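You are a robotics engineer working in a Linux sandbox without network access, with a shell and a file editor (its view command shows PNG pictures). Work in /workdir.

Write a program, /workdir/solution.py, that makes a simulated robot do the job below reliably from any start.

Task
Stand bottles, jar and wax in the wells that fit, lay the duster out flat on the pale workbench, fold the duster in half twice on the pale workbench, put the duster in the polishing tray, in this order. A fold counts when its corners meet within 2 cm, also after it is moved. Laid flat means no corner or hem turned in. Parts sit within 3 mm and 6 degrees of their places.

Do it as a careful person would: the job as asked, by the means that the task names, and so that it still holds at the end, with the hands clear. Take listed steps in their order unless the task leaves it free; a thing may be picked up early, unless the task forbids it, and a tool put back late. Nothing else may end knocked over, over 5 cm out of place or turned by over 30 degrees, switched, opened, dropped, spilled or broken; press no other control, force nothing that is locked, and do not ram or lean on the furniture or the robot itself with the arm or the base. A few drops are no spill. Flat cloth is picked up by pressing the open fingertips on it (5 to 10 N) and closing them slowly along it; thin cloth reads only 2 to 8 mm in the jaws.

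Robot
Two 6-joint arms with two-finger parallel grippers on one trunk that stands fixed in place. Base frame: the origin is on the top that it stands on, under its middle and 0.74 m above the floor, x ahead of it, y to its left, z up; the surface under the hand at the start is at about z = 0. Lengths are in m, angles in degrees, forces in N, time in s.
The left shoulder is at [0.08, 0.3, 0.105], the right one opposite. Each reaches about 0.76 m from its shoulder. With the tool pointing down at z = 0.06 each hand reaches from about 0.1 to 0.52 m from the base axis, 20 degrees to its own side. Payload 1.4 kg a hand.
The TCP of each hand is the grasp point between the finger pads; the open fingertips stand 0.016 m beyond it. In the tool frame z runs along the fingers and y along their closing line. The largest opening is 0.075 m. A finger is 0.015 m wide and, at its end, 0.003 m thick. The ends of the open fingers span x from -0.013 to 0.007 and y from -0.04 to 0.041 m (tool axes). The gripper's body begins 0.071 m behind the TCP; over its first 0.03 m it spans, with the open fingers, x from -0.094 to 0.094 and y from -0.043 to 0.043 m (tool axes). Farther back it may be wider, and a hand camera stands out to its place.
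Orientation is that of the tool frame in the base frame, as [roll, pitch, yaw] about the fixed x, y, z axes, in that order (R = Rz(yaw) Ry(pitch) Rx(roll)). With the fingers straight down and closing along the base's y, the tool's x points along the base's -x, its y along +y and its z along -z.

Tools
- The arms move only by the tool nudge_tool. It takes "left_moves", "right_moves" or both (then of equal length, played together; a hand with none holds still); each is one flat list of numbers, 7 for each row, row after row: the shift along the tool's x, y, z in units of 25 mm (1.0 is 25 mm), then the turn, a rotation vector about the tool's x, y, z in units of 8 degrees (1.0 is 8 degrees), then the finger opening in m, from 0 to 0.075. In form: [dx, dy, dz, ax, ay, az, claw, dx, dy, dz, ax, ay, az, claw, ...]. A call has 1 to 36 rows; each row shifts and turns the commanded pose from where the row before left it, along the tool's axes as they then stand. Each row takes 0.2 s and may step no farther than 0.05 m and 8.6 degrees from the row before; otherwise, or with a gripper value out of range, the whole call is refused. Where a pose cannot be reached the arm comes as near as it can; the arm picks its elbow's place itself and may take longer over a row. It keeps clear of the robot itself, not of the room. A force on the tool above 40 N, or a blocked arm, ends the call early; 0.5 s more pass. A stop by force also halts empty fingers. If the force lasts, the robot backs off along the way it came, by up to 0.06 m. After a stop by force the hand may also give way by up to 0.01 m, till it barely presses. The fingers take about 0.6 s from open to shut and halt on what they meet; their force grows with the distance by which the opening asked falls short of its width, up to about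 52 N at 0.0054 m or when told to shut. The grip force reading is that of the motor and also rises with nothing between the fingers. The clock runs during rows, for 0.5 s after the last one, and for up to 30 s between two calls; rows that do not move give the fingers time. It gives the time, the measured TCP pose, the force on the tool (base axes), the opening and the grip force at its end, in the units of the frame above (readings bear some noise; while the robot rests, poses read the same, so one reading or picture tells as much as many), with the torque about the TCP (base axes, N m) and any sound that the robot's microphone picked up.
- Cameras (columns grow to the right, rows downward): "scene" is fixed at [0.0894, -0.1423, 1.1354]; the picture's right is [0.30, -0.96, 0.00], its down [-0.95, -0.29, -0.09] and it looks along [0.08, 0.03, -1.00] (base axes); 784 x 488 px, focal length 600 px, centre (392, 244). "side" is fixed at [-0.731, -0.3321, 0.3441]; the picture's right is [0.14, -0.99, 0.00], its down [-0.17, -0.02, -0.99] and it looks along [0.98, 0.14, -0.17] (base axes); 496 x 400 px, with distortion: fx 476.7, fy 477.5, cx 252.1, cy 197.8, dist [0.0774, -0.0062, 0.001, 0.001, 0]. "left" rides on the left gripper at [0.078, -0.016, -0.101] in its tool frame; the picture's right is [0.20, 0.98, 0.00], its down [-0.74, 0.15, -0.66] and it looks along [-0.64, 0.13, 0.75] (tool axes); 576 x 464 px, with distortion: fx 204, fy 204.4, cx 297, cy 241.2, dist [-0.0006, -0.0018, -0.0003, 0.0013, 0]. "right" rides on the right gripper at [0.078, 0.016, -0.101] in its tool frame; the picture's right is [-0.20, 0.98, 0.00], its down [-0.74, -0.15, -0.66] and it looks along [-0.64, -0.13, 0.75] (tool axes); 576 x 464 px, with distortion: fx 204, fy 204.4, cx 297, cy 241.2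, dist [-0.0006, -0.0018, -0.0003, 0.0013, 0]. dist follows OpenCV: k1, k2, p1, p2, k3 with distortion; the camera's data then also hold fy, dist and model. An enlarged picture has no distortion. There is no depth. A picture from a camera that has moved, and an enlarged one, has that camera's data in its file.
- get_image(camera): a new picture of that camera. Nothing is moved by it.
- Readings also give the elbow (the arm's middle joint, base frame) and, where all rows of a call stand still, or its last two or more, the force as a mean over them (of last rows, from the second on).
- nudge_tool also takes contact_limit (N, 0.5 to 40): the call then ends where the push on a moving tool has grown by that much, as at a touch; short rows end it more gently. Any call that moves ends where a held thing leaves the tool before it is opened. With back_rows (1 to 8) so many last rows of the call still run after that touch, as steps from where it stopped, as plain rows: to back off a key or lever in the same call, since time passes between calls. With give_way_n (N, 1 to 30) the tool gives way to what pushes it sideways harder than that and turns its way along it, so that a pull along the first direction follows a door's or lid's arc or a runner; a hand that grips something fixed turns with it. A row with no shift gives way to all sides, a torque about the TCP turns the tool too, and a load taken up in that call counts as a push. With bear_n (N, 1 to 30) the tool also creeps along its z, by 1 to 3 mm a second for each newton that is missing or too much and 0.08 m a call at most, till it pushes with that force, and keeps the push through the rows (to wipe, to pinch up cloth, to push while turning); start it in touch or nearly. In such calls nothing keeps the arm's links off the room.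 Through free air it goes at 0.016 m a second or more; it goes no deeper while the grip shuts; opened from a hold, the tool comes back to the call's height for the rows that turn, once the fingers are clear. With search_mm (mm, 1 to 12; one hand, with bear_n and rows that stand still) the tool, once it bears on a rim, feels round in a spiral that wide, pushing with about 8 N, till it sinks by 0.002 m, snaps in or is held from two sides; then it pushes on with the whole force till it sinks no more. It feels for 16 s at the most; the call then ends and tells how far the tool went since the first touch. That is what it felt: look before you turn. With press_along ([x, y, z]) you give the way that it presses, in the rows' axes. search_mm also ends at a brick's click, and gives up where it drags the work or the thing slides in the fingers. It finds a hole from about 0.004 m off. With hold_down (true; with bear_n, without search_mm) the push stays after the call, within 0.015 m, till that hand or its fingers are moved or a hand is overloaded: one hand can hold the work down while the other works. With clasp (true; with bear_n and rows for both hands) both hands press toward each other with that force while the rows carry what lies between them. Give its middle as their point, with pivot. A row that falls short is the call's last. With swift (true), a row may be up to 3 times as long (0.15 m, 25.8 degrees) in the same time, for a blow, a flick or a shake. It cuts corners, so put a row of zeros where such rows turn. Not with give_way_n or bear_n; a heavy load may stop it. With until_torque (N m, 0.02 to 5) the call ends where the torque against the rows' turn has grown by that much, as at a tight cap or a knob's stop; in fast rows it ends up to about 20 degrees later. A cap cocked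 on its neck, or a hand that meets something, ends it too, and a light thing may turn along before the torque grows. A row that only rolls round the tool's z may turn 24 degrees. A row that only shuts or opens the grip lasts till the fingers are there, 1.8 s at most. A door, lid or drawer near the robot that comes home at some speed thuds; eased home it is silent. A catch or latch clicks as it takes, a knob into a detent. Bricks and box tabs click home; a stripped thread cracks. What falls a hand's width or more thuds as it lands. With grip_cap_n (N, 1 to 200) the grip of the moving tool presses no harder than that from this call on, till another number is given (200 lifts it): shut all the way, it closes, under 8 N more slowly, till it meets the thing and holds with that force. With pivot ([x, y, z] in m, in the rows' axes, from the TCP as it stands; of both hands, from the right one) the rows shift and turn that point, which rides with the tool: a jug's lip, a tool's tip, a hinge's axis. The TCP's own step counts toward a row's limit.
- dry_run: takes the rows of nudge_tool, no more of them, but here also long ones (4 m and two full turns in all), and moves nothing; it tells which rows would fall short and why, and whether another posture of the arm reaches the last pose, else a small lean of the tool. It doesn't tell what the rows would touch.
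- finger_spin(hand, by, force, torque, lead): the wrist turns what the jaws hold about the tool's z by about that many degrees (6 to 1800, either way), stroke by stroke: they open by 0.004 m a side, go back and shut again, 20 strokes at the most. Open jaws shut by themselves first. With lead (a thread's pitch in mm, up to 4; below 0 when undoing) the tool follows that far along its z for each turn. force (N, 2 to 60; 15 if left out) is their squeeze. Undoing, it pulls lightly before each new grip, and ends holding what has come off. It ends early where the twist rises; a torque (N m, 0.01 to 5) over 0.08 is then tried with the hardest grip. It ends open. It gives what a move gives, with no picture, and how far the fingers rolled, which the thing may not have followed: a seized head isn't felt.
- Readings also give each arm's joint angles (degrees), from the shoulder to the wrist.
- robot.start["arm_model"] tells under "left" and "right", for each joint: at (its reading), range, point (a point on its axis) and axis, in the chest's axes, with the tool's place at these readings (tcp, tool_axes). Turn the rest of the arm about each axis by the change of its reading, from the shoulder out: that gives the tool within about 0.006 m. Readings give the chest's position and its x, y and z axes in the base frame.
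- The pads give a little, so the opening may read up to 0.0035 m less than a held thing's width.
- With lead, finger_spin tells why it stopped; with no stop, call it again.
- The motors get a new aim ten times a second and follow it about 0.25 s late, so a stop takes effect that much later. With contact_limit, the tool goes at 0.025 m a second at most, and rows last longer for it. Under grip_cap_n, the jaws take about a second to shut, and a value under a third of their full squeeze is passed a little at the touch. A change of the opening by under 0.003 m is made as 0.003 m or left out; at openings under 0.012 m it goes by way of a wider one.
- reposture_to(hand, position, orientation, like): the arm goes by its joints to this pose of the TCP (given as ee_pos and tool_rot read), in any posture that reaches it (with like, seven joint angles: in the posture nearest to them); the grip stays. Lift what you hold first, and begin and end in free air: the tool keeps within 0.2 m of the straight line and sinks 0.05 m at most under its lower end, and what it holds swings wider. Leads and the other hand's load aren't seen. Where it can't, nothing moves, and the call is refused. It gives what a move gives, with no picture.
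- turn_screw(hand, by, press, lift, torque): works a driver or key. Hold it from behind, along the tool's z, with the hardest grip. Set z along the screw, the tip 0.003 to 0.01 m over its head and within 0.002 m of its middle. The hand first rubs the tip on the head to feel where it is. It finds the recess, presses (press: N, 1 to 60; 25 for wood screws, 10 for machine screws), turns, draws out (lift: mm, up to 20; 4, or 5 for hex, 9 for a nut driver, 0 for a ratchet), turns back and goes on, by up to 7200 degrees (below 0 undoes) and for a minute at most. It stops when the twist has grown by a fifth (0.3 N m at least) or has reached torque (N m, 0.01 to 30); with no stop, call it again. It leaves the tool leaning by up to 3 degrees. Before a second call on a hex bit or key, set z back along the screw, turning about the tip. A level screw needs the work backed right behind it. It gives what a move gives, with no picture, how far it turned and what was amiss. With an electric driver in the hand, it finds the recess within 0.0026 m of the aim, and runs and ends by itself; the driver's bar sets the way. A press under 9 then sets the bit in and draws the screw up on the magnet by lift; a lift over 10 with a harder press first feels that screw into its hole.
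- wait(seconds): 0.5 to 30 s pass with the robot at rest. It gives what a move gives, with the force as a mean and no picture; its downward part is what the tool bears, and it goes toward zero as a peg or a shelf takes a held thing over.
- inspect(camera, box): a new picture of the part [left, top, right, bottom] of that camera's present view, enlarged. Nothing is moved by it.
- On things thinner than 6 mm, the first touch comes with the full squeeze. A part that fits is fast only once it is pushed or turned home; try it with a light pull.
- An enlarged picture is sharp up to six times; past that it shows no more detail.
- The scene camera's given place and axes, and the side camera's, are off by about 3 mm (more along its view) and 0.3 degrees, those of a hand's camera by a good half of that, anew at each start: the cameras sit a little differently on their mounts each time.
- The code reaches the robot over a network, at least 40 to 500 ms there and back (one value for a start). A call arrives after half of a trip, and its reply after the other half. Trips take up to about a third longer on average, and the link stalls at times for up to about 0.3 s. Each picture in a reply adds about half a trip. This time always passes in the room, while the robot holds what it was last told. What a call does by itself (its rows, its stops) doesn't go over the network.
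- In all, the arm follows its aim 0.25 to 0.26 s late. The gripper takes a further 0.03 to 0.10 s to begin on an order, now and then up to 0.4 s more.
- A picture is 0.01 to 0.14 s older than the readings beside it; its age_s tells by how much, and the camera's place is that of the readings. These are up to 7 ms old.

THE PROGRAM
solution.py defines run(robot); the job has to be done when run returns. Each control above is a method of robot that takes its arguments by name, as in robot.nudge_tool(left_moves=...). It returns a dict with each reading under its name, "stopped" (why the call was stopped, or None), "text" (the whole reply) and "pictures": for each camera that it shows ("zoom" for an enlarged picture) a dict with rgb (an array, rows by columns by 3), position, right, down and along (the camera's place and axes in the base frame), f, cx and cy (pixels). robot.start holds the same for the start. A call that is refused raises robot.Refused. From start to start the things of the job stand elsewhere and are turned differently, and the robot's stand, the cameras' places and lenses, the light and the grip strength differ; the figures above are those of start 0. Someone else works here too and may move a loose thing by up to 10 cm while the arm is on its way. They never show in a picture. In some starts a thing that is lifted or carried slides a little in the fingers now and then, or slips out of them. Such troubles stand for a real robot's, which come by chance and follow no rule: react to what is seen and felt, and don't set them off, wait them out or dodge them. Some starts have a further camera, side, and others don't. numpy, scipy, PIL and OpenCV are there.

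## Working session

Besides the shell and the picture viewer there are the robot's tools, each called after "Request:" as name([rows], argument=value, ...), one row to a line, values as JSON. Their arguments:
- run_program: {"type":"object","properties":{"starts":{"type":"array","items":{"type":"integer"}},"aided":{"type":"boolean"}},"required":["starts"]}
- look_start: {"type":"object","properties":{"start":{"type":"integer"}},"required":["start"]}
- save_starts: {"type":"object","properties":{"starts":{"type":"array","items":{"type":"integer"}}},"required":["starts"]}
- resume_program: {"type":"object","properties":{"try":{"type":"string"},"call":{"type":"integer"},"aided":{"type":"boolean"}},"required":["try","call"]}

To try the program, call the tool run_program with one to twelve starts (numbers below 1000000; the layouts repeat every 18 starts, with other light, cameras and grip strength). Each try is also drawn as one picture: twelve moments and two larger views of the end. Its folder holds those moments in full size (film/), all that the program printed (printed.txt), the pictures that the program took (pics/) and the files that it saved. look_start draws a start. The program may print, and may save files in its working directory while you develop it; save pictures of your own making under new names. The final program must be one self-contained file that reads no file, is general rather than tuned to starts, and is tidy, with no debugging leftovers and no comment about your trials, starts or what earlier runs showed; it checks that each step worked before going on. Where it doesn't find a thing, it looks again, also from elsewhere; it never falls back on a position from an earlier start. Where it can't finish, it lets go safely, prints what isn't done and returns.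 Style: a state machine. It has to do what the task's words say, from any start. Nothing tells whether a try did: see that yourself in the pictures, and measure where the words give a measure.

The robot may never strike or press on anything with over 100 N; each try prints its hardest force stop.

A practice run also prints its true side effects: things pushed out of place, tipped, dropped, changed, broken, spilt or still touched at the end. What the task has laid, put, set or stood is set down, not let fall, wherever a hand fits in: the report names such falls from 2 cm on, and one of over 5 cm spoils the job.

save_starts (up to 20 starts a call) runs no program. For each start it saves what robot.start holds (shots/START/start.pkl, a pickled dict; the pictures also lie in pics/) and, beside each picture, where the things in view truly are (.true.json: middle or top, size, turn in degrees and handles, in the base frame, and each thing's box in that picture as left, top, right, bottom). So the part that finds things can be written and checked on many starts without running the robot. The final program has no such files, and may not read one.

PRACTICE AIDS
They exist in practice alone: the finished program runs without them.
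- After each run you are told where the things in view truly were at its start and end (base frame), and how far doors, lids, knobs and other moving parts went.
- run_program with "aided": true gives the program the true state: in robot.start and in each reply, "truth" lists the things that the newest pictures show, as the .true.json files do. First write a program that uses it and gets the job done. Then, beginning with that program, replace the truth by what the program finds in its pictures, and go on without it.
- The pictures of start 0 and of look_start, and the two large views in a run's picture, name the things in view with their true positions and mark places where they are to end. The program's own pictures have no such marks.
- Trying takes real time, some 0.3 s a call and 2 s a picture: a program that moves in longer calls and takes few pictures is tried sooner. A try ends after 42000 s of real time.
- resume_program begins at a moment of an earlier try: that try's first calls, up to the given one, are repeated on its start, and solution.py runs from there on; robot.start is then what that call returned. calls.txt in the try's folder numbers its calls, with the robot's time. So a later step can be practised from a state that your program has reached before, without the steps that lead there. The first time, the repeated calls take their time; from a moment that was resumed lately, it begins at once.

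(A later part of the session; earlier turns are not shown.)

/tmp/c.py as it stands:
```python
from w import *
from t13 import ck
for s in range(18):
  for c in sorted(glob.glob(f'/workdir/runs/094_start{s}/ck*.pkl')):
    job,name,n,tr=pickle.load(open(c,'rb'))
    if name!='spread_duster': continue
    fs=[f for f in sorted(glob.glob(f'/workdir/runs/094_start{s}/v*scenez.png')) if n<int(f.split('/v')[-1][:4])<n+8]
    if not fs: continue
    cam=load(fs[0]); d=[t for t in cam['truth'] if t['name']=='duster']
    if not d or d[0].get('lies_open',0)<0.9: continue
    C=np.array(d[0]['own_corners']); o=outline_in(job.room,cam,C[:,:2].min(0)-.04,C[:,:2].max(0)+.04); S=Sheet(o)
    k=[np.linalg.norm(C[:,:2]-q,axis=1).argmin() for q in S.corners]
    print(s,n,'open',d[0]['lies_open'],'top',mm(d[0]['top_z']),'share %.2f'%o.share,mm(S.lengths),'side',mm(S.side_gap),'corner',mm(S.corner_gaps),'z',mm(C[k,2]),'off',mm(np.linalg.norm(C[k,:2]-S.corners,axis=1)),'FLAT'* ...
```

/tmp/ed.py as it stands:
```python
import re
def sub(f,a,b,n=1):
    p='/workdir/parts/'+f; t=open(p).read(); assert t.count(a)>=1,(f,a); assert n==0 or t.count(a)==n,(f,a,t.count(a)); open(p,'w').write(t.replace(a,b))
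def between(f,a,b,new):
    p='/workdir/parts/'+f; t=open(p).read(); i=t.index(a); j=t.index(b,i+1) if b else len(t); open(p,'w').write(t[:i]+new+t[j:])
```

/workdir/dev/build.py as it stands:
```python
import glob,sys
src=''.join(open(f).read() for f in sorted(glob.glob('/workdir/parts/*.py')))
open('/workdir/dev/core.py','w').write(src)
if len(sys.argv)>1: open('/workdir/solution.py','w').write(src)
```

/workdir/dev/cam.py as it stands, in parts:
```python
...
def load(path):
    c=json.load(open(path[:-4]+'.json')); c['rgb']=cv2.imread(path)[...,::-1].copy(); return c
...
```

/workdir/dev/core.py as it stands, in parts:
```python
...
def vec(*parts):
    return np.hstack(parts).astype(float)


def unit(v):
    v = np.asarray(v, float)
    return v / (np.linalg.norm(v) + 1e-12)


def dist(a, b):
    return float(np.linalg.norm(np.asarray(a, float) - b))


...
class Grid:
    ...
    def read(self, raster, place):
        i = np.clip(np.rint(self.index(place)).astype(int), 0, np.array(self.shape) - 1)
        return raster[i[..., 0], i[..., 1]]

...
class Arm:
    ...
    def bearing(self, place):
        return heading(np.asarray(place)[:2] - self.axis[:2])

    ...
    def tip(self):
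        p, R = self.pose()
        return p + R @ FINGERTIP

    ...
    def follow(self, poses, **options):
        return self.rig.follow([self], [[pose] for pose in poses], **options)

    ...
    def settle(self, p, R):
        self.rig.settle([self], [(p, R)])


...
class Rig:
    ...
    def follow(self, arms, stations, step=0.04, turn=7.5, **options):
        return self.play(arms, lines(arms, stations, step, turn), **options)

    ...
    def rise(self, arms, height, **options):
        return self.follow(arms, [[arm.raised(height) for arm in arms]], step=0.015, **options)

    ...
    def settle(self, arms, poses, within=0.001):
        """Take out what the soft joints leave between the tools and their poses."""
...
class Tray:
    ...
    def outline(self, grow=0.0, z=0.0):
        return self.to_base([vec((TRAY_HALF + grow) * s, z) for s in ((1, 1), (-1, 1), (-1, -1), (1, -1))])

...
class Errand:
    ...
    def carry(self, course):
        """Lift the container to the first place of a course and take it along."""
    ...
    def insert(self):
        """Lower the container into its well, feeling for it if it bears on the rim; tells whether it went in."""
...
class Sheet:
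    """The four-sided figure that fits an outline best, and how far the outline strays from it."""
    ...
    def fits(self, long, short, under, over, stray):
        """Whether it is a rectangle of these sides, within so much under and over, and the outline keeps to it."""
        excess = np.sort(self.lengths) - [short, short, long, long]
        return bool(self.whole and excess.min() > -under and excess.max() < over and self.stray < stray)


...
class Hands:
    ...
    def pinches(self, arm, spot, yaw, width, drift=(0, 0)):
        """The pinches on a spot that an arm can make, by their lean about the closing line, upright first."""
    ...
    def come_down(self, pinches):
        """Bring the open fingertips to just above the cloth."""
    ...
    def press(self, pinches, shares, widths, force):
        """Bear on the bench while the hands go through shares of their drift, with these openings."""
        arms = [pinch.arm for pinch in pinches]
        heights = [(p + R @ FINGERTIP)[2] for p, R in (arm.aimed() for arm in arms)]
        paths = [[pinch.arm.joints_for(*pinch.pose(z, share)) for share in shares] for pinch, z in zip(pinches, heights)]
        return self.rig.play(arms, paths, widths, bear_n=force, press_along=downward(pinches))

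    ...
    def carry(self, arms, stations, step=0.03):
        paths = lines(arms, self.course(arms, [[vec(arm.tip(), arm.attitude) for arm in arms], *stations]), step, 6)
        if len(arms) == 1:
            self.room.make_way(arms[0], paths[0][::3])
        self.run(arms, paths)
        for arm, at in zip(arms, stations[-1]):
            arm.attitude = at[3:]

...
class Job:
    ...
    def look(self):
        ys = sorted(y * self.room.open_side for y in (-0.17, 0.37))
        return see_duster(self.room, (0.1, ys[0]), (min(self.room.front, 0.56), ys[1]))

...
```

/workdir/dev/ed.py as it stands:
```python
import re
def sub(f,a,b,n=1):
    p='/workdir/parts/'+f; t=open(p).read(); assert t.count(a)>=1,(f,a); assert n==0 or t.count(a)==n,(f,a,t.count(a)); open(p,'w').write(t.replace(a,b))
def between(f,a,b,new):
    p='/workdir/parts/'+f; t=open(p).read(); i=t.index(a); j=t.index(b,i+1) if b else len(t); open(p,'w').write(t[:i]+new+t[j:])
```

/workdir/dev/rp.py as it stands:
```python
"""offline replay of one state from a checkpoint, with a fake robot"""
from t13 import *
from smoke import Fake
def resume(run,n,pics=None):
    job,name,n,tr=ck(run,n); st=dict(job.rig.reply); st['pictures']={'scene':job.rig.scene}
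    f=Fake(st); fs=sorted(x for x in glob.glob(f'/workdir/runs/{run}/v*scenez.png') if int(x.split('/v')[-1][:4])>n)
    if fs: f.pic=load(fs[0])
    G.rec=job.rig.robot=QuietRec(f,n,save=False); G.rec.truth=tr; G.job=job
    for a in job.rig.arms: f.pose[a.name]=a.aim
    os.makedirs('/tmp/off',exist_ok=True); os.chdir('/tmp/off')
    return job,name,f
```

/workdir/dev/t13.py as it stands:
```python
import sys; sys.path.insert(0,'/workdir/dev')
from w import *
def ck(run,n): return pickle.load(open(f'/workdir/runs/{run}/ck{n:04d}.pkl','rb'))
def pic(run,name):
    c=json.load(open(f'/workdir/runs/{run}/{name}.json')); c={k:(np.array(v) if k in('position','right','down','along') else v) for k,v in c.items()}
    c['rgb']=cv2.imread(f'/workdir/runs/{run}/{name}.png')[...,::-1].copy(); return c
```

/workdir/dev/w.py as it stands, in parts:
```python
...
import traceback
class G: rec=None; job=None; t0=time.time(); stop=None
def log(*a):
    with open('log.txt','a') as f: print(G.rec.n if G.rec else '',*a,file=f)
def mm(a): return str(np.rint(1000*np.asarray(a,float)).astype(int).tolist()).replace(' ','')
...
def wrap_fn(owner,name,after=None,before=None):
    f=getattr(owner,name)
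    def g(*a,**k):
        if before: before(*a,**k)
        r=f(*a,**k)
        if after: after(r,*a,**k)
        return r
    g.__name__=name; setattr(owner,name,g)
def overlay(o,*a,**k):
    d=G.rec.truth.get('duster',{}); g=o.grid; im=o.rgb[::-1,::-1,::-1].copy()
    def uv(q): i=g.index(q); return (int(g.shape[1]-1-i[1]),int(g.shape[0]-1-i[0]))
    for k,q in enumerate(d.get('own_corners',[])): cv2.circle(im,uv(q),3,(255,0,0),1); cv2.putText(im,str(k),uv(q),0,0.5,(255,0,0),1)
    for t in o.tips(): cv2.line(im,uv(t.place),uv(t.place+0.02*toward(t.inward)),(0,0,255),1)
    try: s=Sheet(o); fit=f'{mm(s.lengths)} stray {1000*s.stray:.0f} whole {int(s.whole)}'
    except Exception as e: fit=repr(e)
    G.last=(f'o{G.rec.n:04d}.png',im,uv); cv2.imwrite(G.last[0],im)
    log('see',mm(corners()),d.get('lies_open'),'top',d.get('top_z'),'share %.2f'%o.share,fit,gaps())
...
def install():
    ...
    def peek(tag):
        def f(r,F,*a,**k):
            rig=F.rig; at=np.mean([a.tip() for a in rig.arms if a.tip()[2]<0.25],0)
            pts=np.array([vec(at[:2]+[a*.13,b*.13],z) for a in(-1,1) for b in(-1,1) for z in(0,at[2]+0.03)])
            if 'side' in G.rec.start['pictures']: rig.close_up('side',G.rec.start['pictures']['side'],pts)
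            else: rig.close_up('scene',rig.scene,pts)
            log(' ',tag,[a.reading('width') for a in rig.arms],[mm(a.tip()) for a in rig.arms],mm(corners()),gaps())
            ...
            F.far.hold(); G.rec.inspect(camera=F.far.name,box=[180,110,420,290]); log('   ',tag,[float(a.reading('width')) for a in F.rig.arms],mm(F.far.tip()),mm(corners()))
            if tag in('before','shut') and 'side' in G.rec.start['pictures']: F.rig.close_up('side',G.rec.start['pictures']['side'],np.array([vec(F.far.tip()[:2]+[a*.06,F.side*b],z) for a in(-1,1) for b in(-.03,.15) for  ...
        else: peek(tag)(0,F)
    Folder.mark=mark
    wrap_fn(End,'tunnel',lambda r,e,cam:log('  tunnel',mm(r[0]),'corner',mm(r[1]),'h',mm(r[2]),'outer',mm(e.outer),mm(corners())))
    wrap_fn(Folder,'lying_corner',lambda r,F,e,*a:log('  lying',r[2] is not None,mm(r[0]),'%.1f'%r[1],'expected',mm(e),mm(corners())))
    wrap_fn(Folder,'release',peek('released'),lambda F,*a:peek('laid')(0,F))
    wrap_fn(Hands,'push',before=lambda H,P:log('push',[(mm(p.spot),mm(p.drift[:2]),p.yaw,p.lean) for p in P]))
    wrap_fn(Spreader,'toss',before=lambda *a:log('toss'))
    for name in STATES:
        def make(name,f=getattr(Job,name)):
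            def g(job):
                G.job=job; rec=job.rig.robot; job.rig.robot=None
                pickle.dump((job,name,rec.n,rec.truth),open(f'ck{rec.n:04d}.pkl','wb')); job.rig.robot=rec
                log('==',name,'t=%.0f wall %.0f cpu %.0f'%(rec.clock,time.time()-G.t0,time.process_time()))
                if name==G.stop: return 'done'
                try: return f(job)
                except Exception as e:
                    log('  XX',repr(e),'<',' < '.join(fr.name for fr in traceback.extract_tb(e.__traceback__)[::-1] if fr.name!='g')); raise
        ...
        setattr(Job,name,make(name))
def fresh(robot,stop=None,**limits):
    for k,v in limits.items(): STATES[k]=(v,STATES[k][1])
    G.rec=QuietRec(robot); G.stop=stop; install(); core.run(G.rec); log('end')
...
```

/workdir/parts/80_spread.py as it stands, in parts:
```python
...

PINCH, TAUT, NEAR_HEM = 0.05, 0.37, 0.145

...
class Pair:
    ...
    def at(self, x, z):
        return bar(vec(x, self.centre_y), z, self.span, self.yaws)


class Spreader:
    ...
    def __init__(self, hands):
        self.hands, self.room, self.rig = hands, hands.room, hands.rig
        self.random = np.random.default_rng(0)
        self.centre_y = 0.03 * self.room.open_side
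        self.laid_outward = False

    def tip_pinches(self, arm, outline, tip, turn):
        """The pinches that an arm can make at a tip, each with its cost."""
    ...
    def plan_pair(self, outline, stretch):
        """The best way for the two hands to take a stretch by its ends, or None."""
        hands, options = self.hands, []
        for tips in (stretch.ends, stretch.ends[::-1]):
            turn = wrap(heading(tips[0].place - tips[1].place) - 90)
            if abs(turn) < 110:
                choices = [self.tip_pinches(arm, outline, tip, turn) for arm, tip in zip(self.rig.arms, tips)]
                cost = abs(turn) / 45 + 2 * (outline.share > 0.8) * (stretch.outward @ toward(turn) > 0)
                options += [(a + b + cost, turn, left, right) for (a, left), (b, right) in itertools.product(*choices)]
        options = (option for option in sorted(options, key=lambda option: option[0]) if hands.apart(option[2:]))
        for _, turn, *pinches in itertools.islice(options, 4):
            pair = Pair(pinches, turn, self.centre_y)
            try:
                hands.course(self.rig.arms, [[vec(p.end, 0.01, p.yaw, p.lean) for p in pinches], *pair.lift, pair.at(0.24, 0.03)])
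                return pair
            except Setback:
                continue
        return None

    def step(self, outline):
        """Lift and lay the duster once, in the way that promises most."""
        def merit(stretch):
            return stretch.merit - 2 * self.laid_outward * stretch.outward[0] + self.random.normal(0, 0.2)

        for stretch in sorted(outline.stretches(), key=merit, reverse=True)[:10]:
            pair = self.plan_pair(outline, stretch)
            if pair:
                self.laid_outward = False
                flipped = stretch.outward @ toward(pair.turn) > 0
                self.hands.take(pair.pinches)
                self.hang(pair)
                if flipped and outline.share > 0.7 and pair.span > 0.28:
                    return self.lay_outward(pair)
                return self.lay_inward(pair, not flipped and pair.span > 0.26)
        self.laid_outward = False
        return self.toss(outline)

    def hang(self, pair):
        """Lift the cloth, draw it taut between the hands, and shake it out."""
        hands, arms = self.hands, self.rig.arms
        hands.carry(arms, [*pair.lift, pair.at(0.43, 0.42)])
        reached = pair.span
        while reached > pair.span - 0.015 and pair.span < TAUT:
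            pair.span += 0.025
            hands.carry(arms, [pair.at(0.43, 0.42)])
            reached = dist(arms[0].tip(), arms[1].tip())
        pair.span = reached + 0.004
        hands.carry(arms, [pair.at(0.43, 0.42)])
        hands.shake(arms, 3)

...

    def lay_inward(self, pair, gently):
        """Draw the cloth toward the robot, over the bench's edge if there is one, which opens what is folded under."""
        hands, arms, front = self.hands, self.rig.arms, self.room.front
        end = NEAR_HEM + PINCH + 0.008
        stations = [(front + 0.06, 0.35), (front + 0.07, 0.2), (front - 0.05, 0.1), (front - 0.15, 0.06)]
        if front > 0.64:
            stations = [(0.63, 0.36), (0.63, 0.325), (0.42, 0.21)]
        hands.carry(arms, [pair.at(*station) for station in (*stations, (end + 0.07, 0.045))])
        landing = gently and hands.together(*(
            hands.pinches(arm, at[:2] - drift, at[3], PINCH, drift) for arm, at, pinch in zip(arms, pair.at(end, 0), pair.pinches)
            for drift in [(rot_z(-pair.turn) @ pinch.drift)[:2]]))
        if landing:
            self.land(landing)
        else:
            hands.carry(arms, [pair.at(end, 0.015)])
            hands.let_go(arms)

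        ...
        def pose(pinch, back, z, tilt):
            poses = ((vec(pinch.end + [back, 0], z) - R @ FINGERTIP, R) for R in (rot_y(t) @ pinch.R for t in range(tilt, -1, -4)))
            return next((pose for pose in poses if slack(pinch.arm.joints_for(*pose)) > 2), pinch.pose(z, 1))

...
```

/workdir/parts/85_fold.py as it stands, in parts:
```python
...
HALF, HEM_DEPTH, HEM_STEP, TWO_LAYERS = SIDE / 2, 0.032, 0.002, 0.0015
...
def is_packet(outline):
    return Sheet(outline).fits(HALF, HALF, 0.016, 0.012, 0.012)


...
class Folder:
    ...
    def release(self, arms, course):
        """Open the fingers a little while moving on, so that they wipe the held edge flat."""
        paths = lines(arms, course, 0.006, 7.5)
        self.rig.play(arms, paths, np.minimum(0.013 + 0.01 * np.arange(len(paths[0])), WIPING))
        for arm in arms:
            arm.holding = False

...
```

```bash
cd /workdir; sed -i "s/'FLAT'\*is_flat(o)/'FLAT'*int(is_flat(o))/" /tmp/c.py; dev/py /tmp/c.py | tail -n +7 | cut -c1-150
```

```text
2 326 open 0.98 top 15 share 0.97 [349,351,346,352] side 3 corner [5,1,6,9] z [2,1,14,1] off [7,10,14,15] 
2 367 open 0.92 top 18 share 0.89 [318,351,318,354] side 2 corner [2,2,4,1] z [18,1,4,6] off [25,3,8,26] 
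2 391 open 0.92 top 17 share 0.89 [320,350,318,354] side 2 corner [2,3,3,0] z [17,1,4,6] off [25,5,6,29] 
2 416 open 0.9 top 16 share 0.89 [320,350,320,355] side 2 corner [2,3,4,2] z [16,1,4,6] off [25,5,5,30] 
2 459 open 1.0 top 6 share 0.99 [353,350,356,354] side 2 corner [1,2,4,0] z [1,1,5,1] off [8,3,7,7] 
3 235 open 0.91 top 19 share 0.91 [357,346,324,345] side 12 corner [6,7,5,46] z [1,19,1,1] off [3,6,2,96] 
3 264 open 1.0 top 10 share 0.97 [350,351,348,352] side 2 corner [2,3,4,7] z [1,3,1,1] off [2,8,6,3] 
3 471 open 1.0 top 6 share 0.98 [352,353,349,352] side 2 corner [0,2,5,4] z [1,2,1,1] off [1,4,3,3] 
3 735 open 1.0 top 7 share 0.98 [352,351,348,352] side 2 corner [1,1,6,3] z [2,2,1,1] off [1,5,5,6] 
4 401 open 0.9 top 12 share 0.89 [352,312,357,318] side 2 corner [2,5,3,2] z [7,1,1,1] off [40,25,6,9] 
4 492 open 0.93 top 23 share 0.91 [359,355,349,295] side 5 corner [2,6,6,4] z [23,1,1,1] off [48,12,8,9] 
4 538 open 0.98 top 20 share 0.96 [356,350,349,348] side 4 corner [2,5,7,41] z [1,1,1,12] off [11,10,18,46] 
4 582 open 0.96 top 13 share 0.95 [354,346,346,349] side 10 corner [2,7,7,48] z [1,1,1,1] off [9,9,17,74] 
4 609 open 0.96 top 16 share 0.94 [329,348,355,345] side 6 corner [3,8,18,5] z [13,1,14,6] off [13,10,28,14] 
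4 681 open 0.98 top 18 share 0.98 [346,351,358,352] side 2 corner [1,3,18,3] z [1,3,18,3] off [14,13,35,9] 
5 477 open 0.98 top 7 share 0.99 [354,347,354,355] side 2 corner [3,1,5,2] z [5,4,1,5] off [1,5,3,1] 
5 669 open 0.97 top 15 share 0.94 [342,344,350,346] side 3 corner [18,5,19,1] z [1,15,-17,1] off [16,8,14,4] 
5 690 open 0.93 top 14 share 0.88 [351,339,319,329] side 9 corner [19,11,1,9] z [1,14,-21,2] off [17,12,6,11] 
8 277 open 0.97 top 16 share 0.97 [348,355,355,343] side 9 corner [19,1,4,5] z [1,1,1,1] off [39,5,3,4] 
8 321 open 0.95 top 20 share 0.94 [349,359,357,319] side 2 corner [23,5,5,5] z [1,1,1,1] off [40,2,4,5] 
8 413 open 0.98 top 17 share 0.96 [333,355,354,351] side 6 corner [6,1,5,9] z [1,1,1,1] off [24,6,9,8] 
8 433 open 0.97 top 19 share 0.96 [341,352,355,346] side 6 corner [13,6,5,8] z [1,1,1,1] off [28,2,7,7] 
8 477 open 0.93 top 17 share 0.94 [318,347,358,356] side 4 corner [9,6,3,6] z [1,17,7,1] off [7,7,4,2] 
8 613 open 0.96 top 21 share 0.97 [355,360,343,348] side 14 corner [3,0,8,25] z [1,2,1,14] off [7,7,10,53] 
8 637 open 0.98 top 21 share 0.97 [359,341,350,359] side 13 corner [1,6,25,4] z [2,1,13,1] off [5,8,53,6] 
12 333 open 0.97 top 15 share 0.96 [339,355,358,343] side 3 corner [9,5,13,4] z [13,5,1,1] off [11,5,11,4] 
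12 382 open 0.99 top 13 share 0.98 [343,351,355,351] side 2 corner [7,2,5,2] z [13,1,1,1] off [7,2,3,3] 
12 431 open 0.94 top 29 share 0.93 [343,355,317,350] side 4 corner [8,0,11,10] z [1,2,13,4] off [22,4,12,31] 
12 456 open 0.96 top 18 share 0.96 [332,356,352,351] side 6 corner [1,1,11,4] z [1,2,13,6] off [21,3,12,5] 
12 480 open 0.98 top 18 share 0.96 [333,356,353,352] side 7 corner [4,1,11,5] z [1,2,13,6] off [25,2,12,6] 
12 499 open 0.94 top 17 share 0.93 [354,343,353,323] side 7 corner [8,12,5,9] z [1,16,6,1] off [10,15,9,25] 
12 547 open 0.98 top 13 share 0.97 [352,355,350,347] side 2 corner [19,4,14,5] z [1,2,11,1] off [30,1,18,8] 
12 566 open 0.95 top 17 share 0.94 [350,333,349,351] side 4 corner [14,6,14,8] z [4,1,11,1] off [19,9,19,10] 
12 594 open 1.0 top 11 share 1.00 [355,353,355,354] side 2 corner [3,5,13,1] z [1,1,11,3] off [1,2,22,2] 
12 617 open 0.99 top 11 share 1.00 [355,355,352,357] side 2 corner [1,3,4,14] z [3,1,1,11] off [2,2,3,21] 
12 641 open 0.99 top 12 share 1.00 [354,354,352,357] side 2 corner [1,1,4,14] z [3,1,1,12] off [2,2,2,22] 
12 666 open 0.99 top 12 share 1.00 [354,352,357,355] side 2 corner [1,4,13,2] z [1,1,12,3] off [2,2,21,3] 
14 317 open 0.95 top 26 share 0.92 [332,348,354,333] side 3 corner [6,13,9,1] z [26,1,3,1] off [14,5,10,12] 
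14 397 open 0.99 top 7 share 0.97 [351,345,351,351] side 2 corner [1,3,4,2] z [1,7,1,1] off [15,12,7,14] 
14 696 open 1.0 top 7 share 0.97 [353,345,350,352] side 2 corner [2,5,6,2] z [1,1,1,1] off [12,12,8,9] 
14 863 open 0.91 top 10 share 0.88 [314,347,317,350] side 2 corner [1,5,5,1] z [8,1,1,10] off [30,10,7,25] 
17 273 open 0.9 top 9 share 0.89 [354,317,347,320] side 3 corner [1,7,3,4] z [2,3,1,3] off [38,47,10,2] 
```

```bash
cd /workdir; cat > /tmp/e1.py <<'EOF'
import sys; sys.path.insert(0,'/workdir/dev')
from ed import *
f='80_spread.py'
sub(f,'''        self.laid_outward = False

    def tip_pinches''','''        self.laid_outward, self.wiped = False, []

    def tip_pinches''')
sub(f,'''[[vec(p.end, 0.01, p.yaw, p.lean) for p in pinches], *pair.lift, pair.at(0.24, 0.03)])''','''[[vec(p.end, 0.01, p.yaw, p.lean) for p in pinches], *pair.lift,
                                             *(pair.at(*station) for station in (HANGING, *self.inward_way(), (0.24, 0.03)))])''')
sub(f,"PINCH, TAUT, NEAR_HEM = 0.05, 0.37, 0.145","PINCH, TAUT, NEAR_HEM, HANGING = 0.05, 0.37, 0.145, (0.43, 0.42)")
sub(f,"pair.at(0.43, 0.42)","pair.at(*HANGING)",0)
sub(f,'''    def step(self, outline):
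        """Lift and lay the duster once, in the way that promises most."""
        def merit(stretch):
            return stretch.merit - 2 * self.laid_outward * stretch.outward[0] + self.random.normal(0, 0.2)

''','''    def corner_wipe(self, outline):
        """The stroke that skims outward over a curled corner of the otherwise flat duster, or None."""
        sheet = Sheet(outline)
        if outline.share < 0.92 or sheet.side_gap > 0.015 or sheet.corner_gaps.max() > 0.032:
            return None
        for corner, gap in zip(sheet.corners, sheet.corner_gaps):
            if gap > 0.008 and sum(dist(corner, place) < 0.04 for place in self.wiped) < 2:
                arm, out, run = self.rig.arms[int(corner[1] < sheet.middle[1])], unit(corner - sheet.middle), 0.035 + 2 * gap
                strokes = [pinch for turn in (0, 45, -45, 90, -90) for pinch in self.hands.pinches(
                    arm, corner - (run + 0.006) * out, arm.bearing(corner) + turn, 0.0, run * out)]
                if strokes:
                    return min(strokes, key=lambda stroke: abs(stroke.lean))
        return None

    def wipe(self, stroke):
        """Skim a fingertip along the stroke, just above the cloth, and press down at its end."""
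        self.wiped.append(stroke.end)
        self.hands.come_down([stroke])
        stroke.arm.settle(*stroke.pose(0.006))
        stroke.arm.follow([stroke.pose(0.006, 1)], step=0.006)
        self.hands.press([stroke], [1] * 8, None, 3)
        self.rig.rise([stroke.arm], 0.04)

    def step(self, outline):
        """Wipe a curled corner flat, or else lift and lay the duster once, in the way that promises most."""
        def merit(stretch):
            return stretch.merit - 2 * self.laid_outward * stretch.outward[0] + self.random.normal(0, 0.2)

        stroke = self.corner_wipe(outline)
        if stroke:
            return self.wipe(stroke)
        self.wiped = []
''')
between(f,'    def lay_inward(','        landing = gently','''    def inward_way(self):
        """Stations (x, z) on which the cloth comes toward the robot over the bench's edge, if there is one."""
        front = self.room.front
        if front > 0.64:
            return (0.63, 0.36), (0.63, 0.325), (0.42, 0.21)
        return (front + 0.06, 0.35), (front + 0.07, 0.2), (front - 0.05, 0.1), (front - 0.15, 0.06)

    def lay_inward(self, pair, gently):
        """Draw the cloth toward the robot, which opens what is folded under."""
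        hands, arms, end = self.hands, self.rig.arms, NEAR_HEM + PINCH + 0.008
        hands.carry(arms, [pair.at(*station) for station in (*self.inward_way(), (end + 0.07, 0.045))])
''')
EOF
python3 /tmp/e1.py; python3 dev/build.py; cat > /tmp/c.py <<'EOF'
from rp import *
install()
for s,n in((0,438),(0,533),(4,681),(8,613),(12,333),(12,594),(12,617),(5,669),(2,326),(8,477)):
    job,name,f=resume(f'094_start{s}',n); job.spreader.wiped=[]; job.tray.containers=[t for t in job.tray.containers]
    o=job.look(); t=time.time(); w=job.spreader.corner_wipe(o); print(s,n,w and (w.arm.name,mm(w.spot),mm(w.end),int(w.yaw),w.lean),end=' ')
    try: job.spreader.step(o); print('ok %.1f'%(time.time()-t))
    except Setback as e: print(e)
for s,n in((2,637),(2,664),(2,686),(1,0),(3,0),(10,0)):
    cks=[int(c[-8:-4]) for c in sorted(glob.glob(f'/workdir/runs/094_start{s}/ck*.pkl')) if pickle.load(open(c,'rb'))[1]=='spread_duster']
    for n in ([n] if n else cks[:4]):
      job,name,f=resume(f'094_start{s}',n); job.spreader.wiped=[]; t=time.time()
      try: job.spreader.step(job.look()); print(s,n,'ok %.1f'%(time.time()-t))
      except Setback as e: print(s,n,e)
EOF
dev/py /tmp/c.py; grep -c toss /tmp/off/log.txt
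```

```text
0 438 ('left', '[484,78]', '[527,111]', -21, 10) ok 0.2
0 533 ('right', '[448,-146]', '[486,-183]', 14, 0) ok 0.2
4 681 ('left', '[434,132]', '[486,181]', 75, 0) ok 0.2
8 613 ('right', '[456,-108]', '[493,-143]', 19, 0) ok 0.2
12 333 ('right', '[172,-167]', '[130,-198]', 11, 0) ok 0.3
12 594 ('left', '[476,77]', '[525,115]', -21, 10) ok 0.2
12 617 ('left', '[441,108]', '[485,153]', 26, 0) ok 0.2
5 669 ('right', '[205,-63]', '[148,-107]', 66, 0) ok 0.2
2 326 ('left', '[449,187]', '[482,229]', -8, 0) ok 0.3
8 477 ('right', '[174,-115]', '[138,-151]', 63, 0) ok 0.2
2 637 ok 1.5
2 664 ok 1.0
2 686 ok 0.9
1 259 ok 4.9
1 275 ok 5.7
1 292 ok 6.4
1 317 ok 1.7
3 207 ok 3.4
3 235 ok 1.3
3 264 ok 1.0
3 328 ok 4.3
10 260 the right hand cannot get to [ 0.41 -0.17  0.06]
10 282 ok 1.4
10 308 ok 7.2
10 333 ok 1.0
1
```

```bash
cd /workdir; cat > /tmp/e1.py <<'EOF'
import sys; sys.path.insert(0,'/workdir/dev')
from ed import *
sub('80_spread.py',"pair.span = reached + 0.004","pair.span = min(reached + 0.004, TAUT)")
sub('85_fold.py',"Sheet(outline).fits(HALF, HALF, 0.016, 0.012, 0.012)","Sheet(outline).fits(HALF, HALF, 0.022, 0.012, 0.016)")
t=open('/workdir/dev/w.py').read()
t=t.replace("class G: rec=None; job=None; t0=time.time(); stop=None","class G: rec=None; job=None; t0=time.time(); stop=None; minutes=1e9")
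t=t.replace("if name==G.stop: return 'done'","if name==G.stop or time.time()-G.t0>60*G.minutes and name in('spread_duster','park_tray','fetch_duster','stand_containers'): return 'done'")
t=t.replace("def fresh(robot,stop=None,**limits):\n","def fresh(robot,stop=None,minutes=1e9,**limits):\n    G.minutes=minutes\n")
t=t.replace("    wrap_fn(Spreader,'toss'","    wrap_fn(Spreader,'wipe',before=lambda s,p:log('wipe',p.arm.name[0],mm(p.spot),mm(p.end),int(p.yaw),p.lean))\n    wrap_fn(Spreader,'toss'")
t=t.replace("fit=f'{mm(s.lengths)} stray {1000*s.stray:.0f} whole {int(s.whole)}'","fit=f'{mm(s.lengths)} stray {1000*s.stray:.0f} {mm(s.corner_gaps)} whole {int(s.whole)}'")
t=t.replace("at=np.mean([a.tip() for a in rig.arms if a.tip()[2]<0.25],0)","at=np.mean([a.tip() for a in rig.arms if a.tip()[2]<0.25 and (a.holding or a is F.far)] or [F.far.tip()],0)")
open('/workdir/dev/w.py','w').write(t)
EOF
python3 /tmp/e1.py; python3 dev/build.py; cat > solution.py <<'EOF'
import sys; sys.path.insert(0,'/workdir/dev')
import w
def run(robot): w.fresh(robot,minutes=45)
EOF
```

```text
(no output)
```

Request:
run_program(starts=[18,19,20,21,40,23,25,26,28,48,32,35], aided=true)

```text
start 18: the program ran to its end; ended at 1130 s after 506 calls; force stops 0; side effects: none; picture: runs/120_start18/film.png
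truly, at the start (base frame, m): polishing tray middle [0.227, -0.056, 0.014], turned 86.0 degrees; shellac bottle middle [0.216, 0.0, 0.054], turned 86.0 degrees; oil bottle middle [0.318, -0.113, 0.046], turned 86.0 degrees; pumice jar middle [0.315, -0.017, 0.034], turned 86.0 degrees; wax stick middle [0.219, -0.101, 0.044], turned 86.0 degrees; duster middle [0.281, -0.543, 0.02], its own corners [[0.243, -0.427, 0.001], [0.34, -0.489, 0.001], [0.264, -0.643, 0.001], [0.31, -0.592, 0.065]], 23% lying open; pale workbench top [0.34, -0.345, 0.0], turned 90.0 degrees; polishing tray top [0.263, -0.059, 0.006], turned 86.0 degrees
truly, at the end (base frame, m): polishing tray middle [0.274, 0.285, 0.014], turned 92.0 degrees; shellac bottle middle [0.16, 0.195, 0.054], turned 70.0 degrees; oil bottle middle [0.159, 0.25, 0.046], turned 110.0 degrees; pumice jar middle [0.157, 0.31, 0.034], turned 18.0 degrees; wax stick middle [0.154, 0.37, 0.044], turned 76.0 degrees; duster middle [0.479, -0.036, 0.004], its own corners [[0.318, -0.211, 0.001], [0.358, 0.105, 0.003], [0.579, 0.138, 0.001], [0.594, -0.204, 0.008]], 70% lying open; pale workbench top [0.34, -0.345, 0.0], turned 90.0 degrees; polishing tray top [0.31, 0.286, 0.006], turned 92.0 degrees

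start 19: the program ran to its end; ended at 1091 s after 578 calls; force stops 0; side effects: none; picture: runs/120_start19/film.png
truly, at the start (base frame, m): polishing tray middle [0.242, -0.007, 0.014], turned -164.0 degrees; shellac bottle middle [0.193, -0.037, 0.054], turned -164.0 degrees; oil bottle middle [0.263, 0.098, 0.046], turned -164.0 degrees; pumice jar middle [0.175, 0.061, 0.034], turned -164.0 degrees; wax stick middle [0.286, 0.0, 0.044], turned -164.0 degrees; duster middle [0.223, 0.576, 0.02], its own corners [[0.174, 0.469, 0.001], [0.145, 0.593, 0.001], [0.358, 0.639, 0.002], [0.277, 0.607, 0.062]], 25% lying open; pale workbench top [0.06, 0.345, 0.0], turned -90.0 degrees; polishing tray top [0.232, 0.027, 0.006], turned -164.0 degrees
truly, at the end (base frame, m): polishing tray middle [0.287, -0.289, 0.014], turned -89.0 degrees; shellac bottle middle [0.402, -0.201, 0.054], turned -85.0 degrees; oil bottle middle [0.403, -0.257, 0.046], turned -123.0 degrees; pumice jar middle [0.404, -0.317, 0.034], turned -95.0 degrees; wax stick middle [0.406, -0.375, 0.044], turned -104.0 degrees; duster middle [0.251, 0.018, 0.001], its own corners [[0.131, -0.156, 0.014], [0.421, -0.161, 0.001], [0.424, 0.195, 0.001], [0.139, 0.196, 0.008]], 90% lying open; pale workbench top [0.06, 0.345, 0.0], turned -90.0 degrees; polishing tray top [0.251, -0.29, 0.006], turned -89.0 degrees
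spread_duster: a pinch took no cloth
spread_duster: a pinch took no cloth
spread_duster: a pinch took no cloth
spread_duster: a pinch took no cloth
spread_duster: a pinch took no cloth
spread_duster: a pinch took no cloth

start 20: the program ran to its end; ended at 892 s after 535 calls; force stops 0; side effects: none; picture: runs/120_start20/film.png
truly, at the start (base frame, m): polishing tray middle [0.345, 0.061, 0.014], turned 158.0 degrees; shellac bottle middle [0.289, 0.067, 0.054], turned 158.0 degrees; oil bottle middle [0.427, 0.131, 0.046], turned 158.0 degrees; pumice jar middle [0.335, 0.157, 0.034], turned 158.0 degrees; wax stick middle [0.385, 0.04, 0.044], turned 158.0 degrees; duster middle [0.304, 0.62, 0.022], its own corners [[0.247, 0.5, 0.001], [0.229, 0.632, 0.001], [0.359, 0.69, 0.001], [0.407, 0.646, 0.056]], 25% lying open; pale workbench top [0.16, 0.345, 0.0], turned -90.0 degrees; polishing tray top [0.359, 0.095, 0.006], turned 158.0 degrees
truly, at the end (base frame, m): polishing tray middle [0.279, -0.284, 0.014], turned 90.0 degrees; shellac bottle middle [0.162, -0.369, 0.054], turned 89.0 degrees; oil bottle middle [0.162, -0.314, 0.046], turned 92.0 degrees; pumice jar middle [0.162, -0.254, 0.034], turned 91.0 degrees; wax stick middle [0.162, -0.195, 0.044], turned 95.0 degrees; duster middle [0.328, 0.002, 0.014], its own corners [[0.377, 0.105, 0.01], [0.343, -0.018, 0.016], [0.312, 0.017, 0.001], [0.298, 0.122, 0.001]], 26% lying open; pale workbench top [0.16, 0.345, 0.0], turned -90.0 degrees; polishing tray top [0.315, -0.284, 0.006], turned 90.0 degrees
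spread_duster: no free way for the right arm
stow_duster: the fingers did not get all layers
stow_duster: the fingers did not get all layers
stow_duster: the fingers did not get all layers

start 21: the program ran to its end; ended at 1086 s after 505 calls; force stops 0; side effects: none; picture: runs/120_start21/film.png
truly, at the start (base frame, m): polishing tray middle [0.312, 0.009, 0.014], turned 23.0 degrees; shellac bottle middle [0.357, 0.044, 0.054], turned 23.0 degrees; oil bottle middle [0.304, -0.098, 0.046], turned 23.0 degrees; pumice jar middle [0.387, -0.052, 0.034], turned 23.0 degrees; wax stick middle [0.269, -0.004, 0.044], turned 23.0 degrees; duster middle [0.266, 0.511, 0.023], its own corners [[0.227, 0.405, 0.001], [0.202, 0.536, 0.005], [0.335, 0.567, 0.001], [0.239, 0.576, 0.019]], 19% lying open; pale workbench top [0.21, 0.295, 0.0], turned -90.0 degrees; polishing tray top [0.326, -0.024, 0.006], turned 23.0 degrees; yellow plug middle [0.435, 0.703, 0.007], turned 90.0 degrees
truly, at the end (base frame, m): polishing tray middle [0.289, -0.291, 0.014], turned 91.0 degrees; shellac bottle middle [0.174, -0.377, 0.054], turned 53.0 degrees; oil bottle middle [0.173, -0.322, 0.046], turned 151.0 degrees; pumice jar middle [0.172, -0.262, 0.034], turned 71.0 degrees; wax stick middle [0.171, -0.203, 0.044], turned 86.0 degrees; duster middle [0.346, 0.008, 0.004], its own corners [[0.171, 0.024, 0.001], [0.386, -0.044, 0.007], [0.546, 0.117, 0.001], [0.209, 0.133, 0.001]], 63% lying open; pale workbench top [0.21, 0.295, 0.0], turned -90.0 degrees; polishing tray top [0.325, -0.29, 0.006], turned 91.0 degrees
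stand_containers: the pumice jar slid in the fingers
spread_duster: a pinch took no cloth

start 40: the program ran to its end; ended at 1146 s after 557 calls; force stops 0; side effects: none; picture: runs/120_start40/film.png
truly, at the start (base frame, m): polishing tray middle [0.382, 0.024, 0.014], turned -172.0 degrees; shellac bottle middle [0.33, 0.001, 0.054], turned -172.0 degrees; oil bottle middle [0.417, 0.125, 0.046], turned -172.0 degrees; pumice jar middle [0.325, 0.101, 0.034], turned -172.0 degrees; wax stick middle [0.427, 0.025, 0.044], turned -172.0 degrees; duster middle [0.226, 0.581, 0.02], its own corners [[0.245, 0.476, 0.001], [0.156, 0.554, 0.001], [0.193, 0.681, 0.023], [0.217, 0.659, 0.017]], 20% lying open; pale workbench top [0.16, 0.345, 0.0], turned -90.0 degrees; polishing tray top [0.376, 0.059, 0.006], turned -172.0 degrees
truly, at the end (base frame, m): polishing tray middle [0.277, -0.287, 0.014], turned -88.0 degrees; shellac bottle middle [0.391, -0.199, 0.054], turned -89.0 degrees; oil bottle middle [0.394, -0.254, 0.046], turned -137.0 degrees; pumice jar middle [0.394, -0.314, 0.034], turned -99.0 degrees; wax stick middle [0.397, -0.372, 0.044], turned -97.0 degrees; duster middle [0.337, 0.035, 0.001], its own corners [[0.179, -0.162, 0.001], [0.152, 0.181, 0.001], [0.487, 0.199, 0.001], [0.531, -0.117, 0.006]], 93% lying open; pale workbench top [0.16, 0.345, 0.0], turned -90.0 degrees; polishing tray top [0.241, -0.288, 0.006], turned -88.0 degrees; thumb nut middle [0.115, 0.175, -0.315], turned 90.0 degrees; copper coil middle [0.09, -0.135, -0.313], turned 90.0 degrees; thumb nut middle [0.115, 0.115, -0.315], turned 90.0 degrees; felt pad middle [0.09, -0.21, -0.314], turned 90.0 degrees; thumb nut middle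 [0.115, 0.055, -0.315], turned 90.0 degrees; thumb nut middle [0.115, -0.005, -0.315], turned 90.0 degrees; tweeter middle [0.085, 0.325, -0.311], turned 90.0 degrees; woofer middle [0.085, 0.41, -0.303], turned 90.0 degrees
stand_containers: the oil bottle is not where it was
spread_duster: a pinch took no cloth
spread_duster: a pinch took no cloth
spread_duster: a pinch took no cloth
spread_duster: a pinch took no cloth

start 23: the program ran to its end; ended at 1011 s after 513 calls; force stops 0; side effects: none; picture: runs/120_start23/film.png
truly, at the start (base frame, m): polishing tray middle [0.342, -0.052, 0.014], turned 177.0 degrees; shellac bottle middle [0.287, -0.064, 0.054], turned 177.0 degrees; oil bottle middle [0.397, 0.041, 0.046], turned 177.0 degrees; pumice jar middle [0.301, 0.035, 0.034], turned 177.0 degrees; wax stick middle [0.387, -0.059, 0.044], turned 177.0 degrees; duster middle [0.132, 0.553, 0.02], its own corners [[0.182, 0.432, 0.001], [0.074, 0.513, 0.001], [0.16, 0.686, 0.022], [0.083, 0.605, 0.042]], 22% lying open; polishing tray top [0.344, -0.016, 0.006], turned 177.0 degrees; yellow plug middle [0.335, 0.703, 0.007], turned 90.0 degrees
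truly, at the end (base frame, m): polishing tray middle [0.287, -0.286, 0.014], turned 90.0 degrees; shellac bottle middle [0.17, -0.371, 0.054], turned 94.0 degrees; oil bottle middle [0.17, -0.317, 0.046], turned 55.0 degrees; pumice jar middle [0.17, -0.257, 0.034], turned 85.0 degrees; wax stick middle [0.17, -0.198, 0.044], turned 55.0 degrees; duster middle [0.306, 0.074, 0.002], its own corners [[0.49, -0.081, 0.001], [0.208, -0.107, 0.009], [0.191, 0.237, 0.021], [0.465, 0.247, 0.001]], 86% lying open; polishing tray top [0.323, -0.286, 0.006], turned 90.0 degrees
stand_containers: the oil bottle is not where it was
fetch_duster: no free way for the left arm
spread_duster: a pinch took no cloth
spread_duster: no free way for the right arm
spread_duster: a pinch took no cloth

start 25: the program ran to its end; ended at 1025 s after 581 calls; force stops 0; side effects: none; picture: runs/120_start25/film.png
truly, at the start (base frame, m): polishing tray middle [0.379, -0.026, 0.014], turned -93.0 degrees; shellac bottle middle [0.391, -0.082, 0.054], turned -93.0 degrees; oil bottle middle [0.287, 0.028, 0.046], turned -93.0 degrees; pumice jar middle [0.292, -0.067, 0.034], turned -93.0 degrees; wax stick middle [0.386, 0.019, 0.044], turned -93.0 degrees; duster middle [0.313, 0.556, 0.023], its own corners [[0.363, 0.456, 0.001], [0.258, 0.538, 0.006], [0.25, 0.647, 0.049], [0.256, 0.535, 0.06]], 19% lying open; pale workbench top [0.21, 0.295, 0.0], turned -90.0 degrees; polishing tray top [0.343, -0.024, 0.006], turned -93.0 degrees; yellow plug middle [0.435, 0.703, 0.007], turned 90.0 degrees
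truly, at the end (base frame, m): polishing tray middle [0.291, -0.294, 0.014], turned -89.0 degrees; shellac bottle middle [0.406, -0.205, 0.054], turned -68.0 degrees; oil bottle middle [0.408, -0.26, 0.046], turned -80.0 degrees; pumice jar middle [0.409, -0.32, 0.034], turned -78.0 degrees; wax stick middle [0.411, -0.379, 0.044], turned -75.0 degrees; duster middle [0.302, 0.033, 0.004], its own corners [[0.396, 0.107, 0.001], [0.393, 0.101, 0.008], [0.382, 0.124, 0.001], [0.375, 0.111, 0.019]], 26% lying open; pale workbench top [0.21, 0.295, 0.0], turned -90.0 degrees; polishing tray top [0.255, -0.295, 0.006], turned -89.0 degrees; wiring chart middle [0.051, 0.865, 0.133], turned 90.0 degrees
spread_duster: a pinch took no cloth
spread_duster: a pinch took no cloth
fold_again: the corner's two layers did not stand up

start 26: the program ran to its end; ended at 1095 s after 513 calls; force stops 0; side effects: none; picture: runs/120_start26/film.png
truly, at the start (base frame, m): polishing tray middle [0.322, 0.097, 0.014], turned -117.0 degrees; shellac bottle middle [0.311, 0.041, 0.054], turned -117.0 degrees; oil bottle middle [0.259, 0.184, 0.046], turned -117.0 degrees; pumice jar middle [0.226, 0.095, 0.034], turned -117.0 degrees; wax stick middle [0.347, 0.135, 0.044], turned -117.0 degrees; duster middle [0.328, 0.651, 0.022], its own corners [[0.31, 0.525, 0.001], [0.247, 0.637, 0.001], [0.338, 0.711, 0.001], [0.434, 0.707, 0.001]], 26% lying open; pale workbench top [0.16, 0.345, 0.0], turned -90.0 degrees; polishing tray top [0.29, 0.113, 0.006], turned -117.0 degrees
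truly, at the end (base frame, m): polishing tray middle [0.277, -0.291, 0.014], turned -89.0 degrees; shellac bottle middle [0.391, -0.214, 0.057], turned -77.0 degrees; oil bottle middle [0.393, -0.258, 0.046], turned -119.0 degrees; pumice jar middle [0.395, -0.318, 0.034], turned -79.0 degrees; wax stick middle [0.396, -0.377, 0.044], turned -98.0 degrees; duster middle [0.245, -0.278, 0.01], its own corners [[0.329, -0.202, 0.009], [0.325, -0.182, 0.007], [0.339, -0.214, 0.012], [0.336, -0.209, 0.008]], 25% lying open; pale workbench top [0.16, 0.345, 0.0], turned -90.0 degrees; polishing tray top [0.241, -0.292, 0.006], turned -89.0 degrees
spread_duster: a pinch took no cloth
fold_again: the fingers did not get all layers

start 28: the program ran to its end; ended at 1267 s after 729 calls; force stops 1, the hardest at 50 N; side effects: none; picture: runs/120_start28/film.png
truly, at the start (base frame, m): polishing tray middle [0.34, -0.131, 0.014], turned -15.0 degrees; shellac bottle middle [0.397, -0.131, 0.054], turned -15.0 degrees; oil bottle middle [0.267, -0.209, 0.046], turned -15.0 degrees; pumice jar middle [0.361, -0.225, 0.034], turned -15.0 degrees; wax stick middle [0.298, -0.114, 0.044], turned -15.0 degrees; duster middle [0.305, 0.626, 0.022], its own corners [[0.29, 0.507, 0.001], [0.225, 0.631, 0.001], [0.325, 0.679, 0.001], [0.389, 0.606, 0.001]], 23% lying open; pale workbench top [0.16, 0.345, 0.0], turned -90.0 degrees; polishing tray top [0.331, -0.166, 0.006], turned -15.0 degrees
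truly, at the end (base frame, m): polishing tray middle [0.284, -0.291, 0.014], turned -89.0 degrees; shellac bottle middle [0.399, -0.225, 0.055], turned -50.0 degrees; oil bottle middle [0.401, -0.264, 0.047], turned -92.0 degrees; pumice jar middle [0.401, -0.319, 0.034], turned -59.0 degrees; wax stick middle [0.403, -0.378, 0.044], turned -74.0 degrees; duster middle [0.238, -0.288, 0.011], its own corners [[0.337, -0.203, 0.012], [0.153, -0.354, 0.018], [0.326, -0.188, 0.01], [0.329, -0.204, 0.012]], 26% lying open; pale workbench top [0.16, 0.345, 0.0], turned -90.0 degrees; polishing tray top [0.248, -0.292, 0.006], turned -89.0 degrees
stand_containers: the pumice jar is not in the fingers
fetch_duster: a pinch took no cloth
fetch_duster: a pinch took no cloth
fold_again: the fingers did not get all layers
fold_again: the fingers did not get all layers
fold_again: the fingers did not get all layers
fold_again: the fingers did not get all layers
fold_again: the fingers did not get all layers

start 48: the program ran to its end; ended at 1089 s after 547 calls; force stops 0; side effects: none; picture: runs/120_start48/film.png
truly, at the start (base frame, m): polishing tray middle [0.242, -0.015, 0.014], turned 0.0 degrees; shellac bottle middle [0.297, 0.0, 0.054], turned 0.0 degrees; oil bottle middle [0.192, -0.11, 0.046], turned 0.0 degrees; pumice jar middle [0.287, -0.1, 0.034], turned 0.0 degrees; wax stick middle [0.197, -0.01, 0.044], turned 0.0 degrees; duster middle [0.27, -0.635, 0.028], its own corners [[0.221, -0.529, 0.001], [0.327, -0.607, 0.001], [0.314, -0.7, 0.039], [0.323, -0.667, 0.064]], 19% lying open; pale workbench top [0.34, -0.345, 0.0], turned 90.0 degrees; polishing tray top [0.242, -0.051, 0.006], turned 0.0 degrees
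truly, at the end (base frame, m): polishing tray middle [0.288, 0.293, 0.014], turned 89.0 degrees; shellac bottle middle [0.17, 0.209, 0.054], turned 96.0 degrees; oil bottle middle [0.17, 0.264, 0.046], turned 134.0 degrees; pumice jar middle [0.171, 0.324, 0.034], turned 88.0 degrees; wax stick middle [0.172, 0.383, 0.044], turned 83.0 degrees; duster middle [0.302, -0.018, 0.002], its own corners [[0.136, -0.21, 0.001], [0.134, 0.124, 0.001], [0.463, 0.168, 0.001], [0.488, -0.178, 0.005]], 96% lying open; pale workbench top [0.34, -0.345, 0.0], turned 90.0 degrees; polishing tray top [0.324, 0.292, 0.006], turned 89.0 degrees; thumb nut middle [0.385, -0.175, -0.315], turned -90.0 degrees; thumb nut middle [0.385, -0.115, -0.315], turned -90.0 degrees; copper coil middle [0.41, 0.135, -0.313], turned -90.0 degrees; felt pad middle [0.41, 0.21, -0.314], turned -90.0 degrees

start 32: the program ran to its end; ended at 1065 s after 526 calls; force stops 0; side effects: none; picture: runs/120_start32/film.png
truly, at the start (base frame, m): polishing tray middle [0.325, 0.06, 0.014], turned 117.0 degrees; shellac bottle middle [0.286, 0.103, 0.054], turned 117.0 degrees; oil bottle middle [0.432, 0.059, 0.046], turned 117.0 degrees; pumice jar middle [0.38, 0.139, 0.034], turned 117.0 degrees; wax stick middle [0.34, 0.018, 0.044], turned 117.0 degrees; duster middle [0.353, 0.472, 0.019], its own corners [[0.313, 0.364, 0.001], [0.284, 0.489, 0.001], [0.496, 0.539, 0.001], [0.442, 0.469, 0.003]], 26% lying open; pale workbench top [0.21, 0.295, 0.0], turned -90.0 degrees; polishing tray top [0.357, 0.077, 0.006], turned 117.0 degrees; yellow plug middle [0.435, 0.703, 0.007], turned 90.0 degrees
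truly, at the end (base frame, m): polishing tray middle [0.283, -0.291, 0.014], turned 90.0 degrees; shellac bottle middle [0.167, -0.376, 0.054], turned 95.0 degrees; oil bottle middle [0.166, -0.321, 0.046], turned 86.0 degrees; pumice jar middle [0.165, -0.261, 0.034], turned 87.0 degrees; wax stick middle [0.165, -0.203, 0.044], turned 65.0 degrees; duster middle [0.307, 0.03, 0.001], its own corners [[0.129, -0.15, 0.001], [0.484, -0.143, 0.001], [0.483, 0.21, 0.002], [0.129, 0.204, 0.007]], 100% lying open; pale workbench top [0.21, 0.295, 0.0], turned -90.0 degrees; polishing tray top [0.319, -0.291, 0.006], turned 90.0 degrees
stand_containers: the shellac bottle slid in the fingers

start 35: the program ran to its end; ended at 1043 s after 515 calls; force stops 0; side effects: none; picture: runs/120_start35/film.png
truly, at the start (base frame, m): polishing tray middle [0.389, -0.059, 0.014], turned 31.0 degrees; shellac bottle middle [0.429, -0.018, 0.054], turned 31.0 degrees; oil bottle middle [0.395, -0.166, 0.046], turned 31.0 degrees; pumice jar middle [0.471, -0.109, 0.034], turned 31.0 degrees; wax stick middle [0.348, -0.078, 0.044], turned 31.0 degrees; duster middle [0.325, 0.448, 0.021], its own corners [[0.29, 0.336, 0.001], [0.265, 0.458, 0.001], [0.436, 0.491, 0.001], [0.313, 0.522, 0.028]], 21% lying open; polishing tray top [0.408, -0.09, 0.006], turned 31.0 degrees; yellow plug middle [0.435, 0.653, 0.007], turned 90.0 degrees; yellow lead middle [0.526, 0.68, 0.003]; yellow plug middle [0.435, 0.707, 0.007], turned 90.0 degrees
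truly, at the end (base frame, m): polishing tray middle [0.28, -0.287, 0.014], turned 89.0 degrees; shellac bottle middle [0.162, -0.369, 0.054], turned 60.0 degrees; oil bottle middle [0.163, -0.314, 0.046], turned 62.0 degrees; pumice jar middle [0.164, -0.254, 0.034], turned 69.0 degrees; wax stick middle [0.166, -0.195, 0.044], turned 85.0 degrees; duster middle [0.352, 0.028, 0.002], its own corners [[0.535, -0.14, 0.006], [0.509, 0.214, 0.001], [0.19, 0.189, 0.007], [0.186, -0.146, 0.002]], 92% lying open; pale workbench top [0.21, 0.245, 0.0], turned -90.0 degrees; polishing tray top [0.316, -0.288, 0.006], turned 89.0 degrees
```

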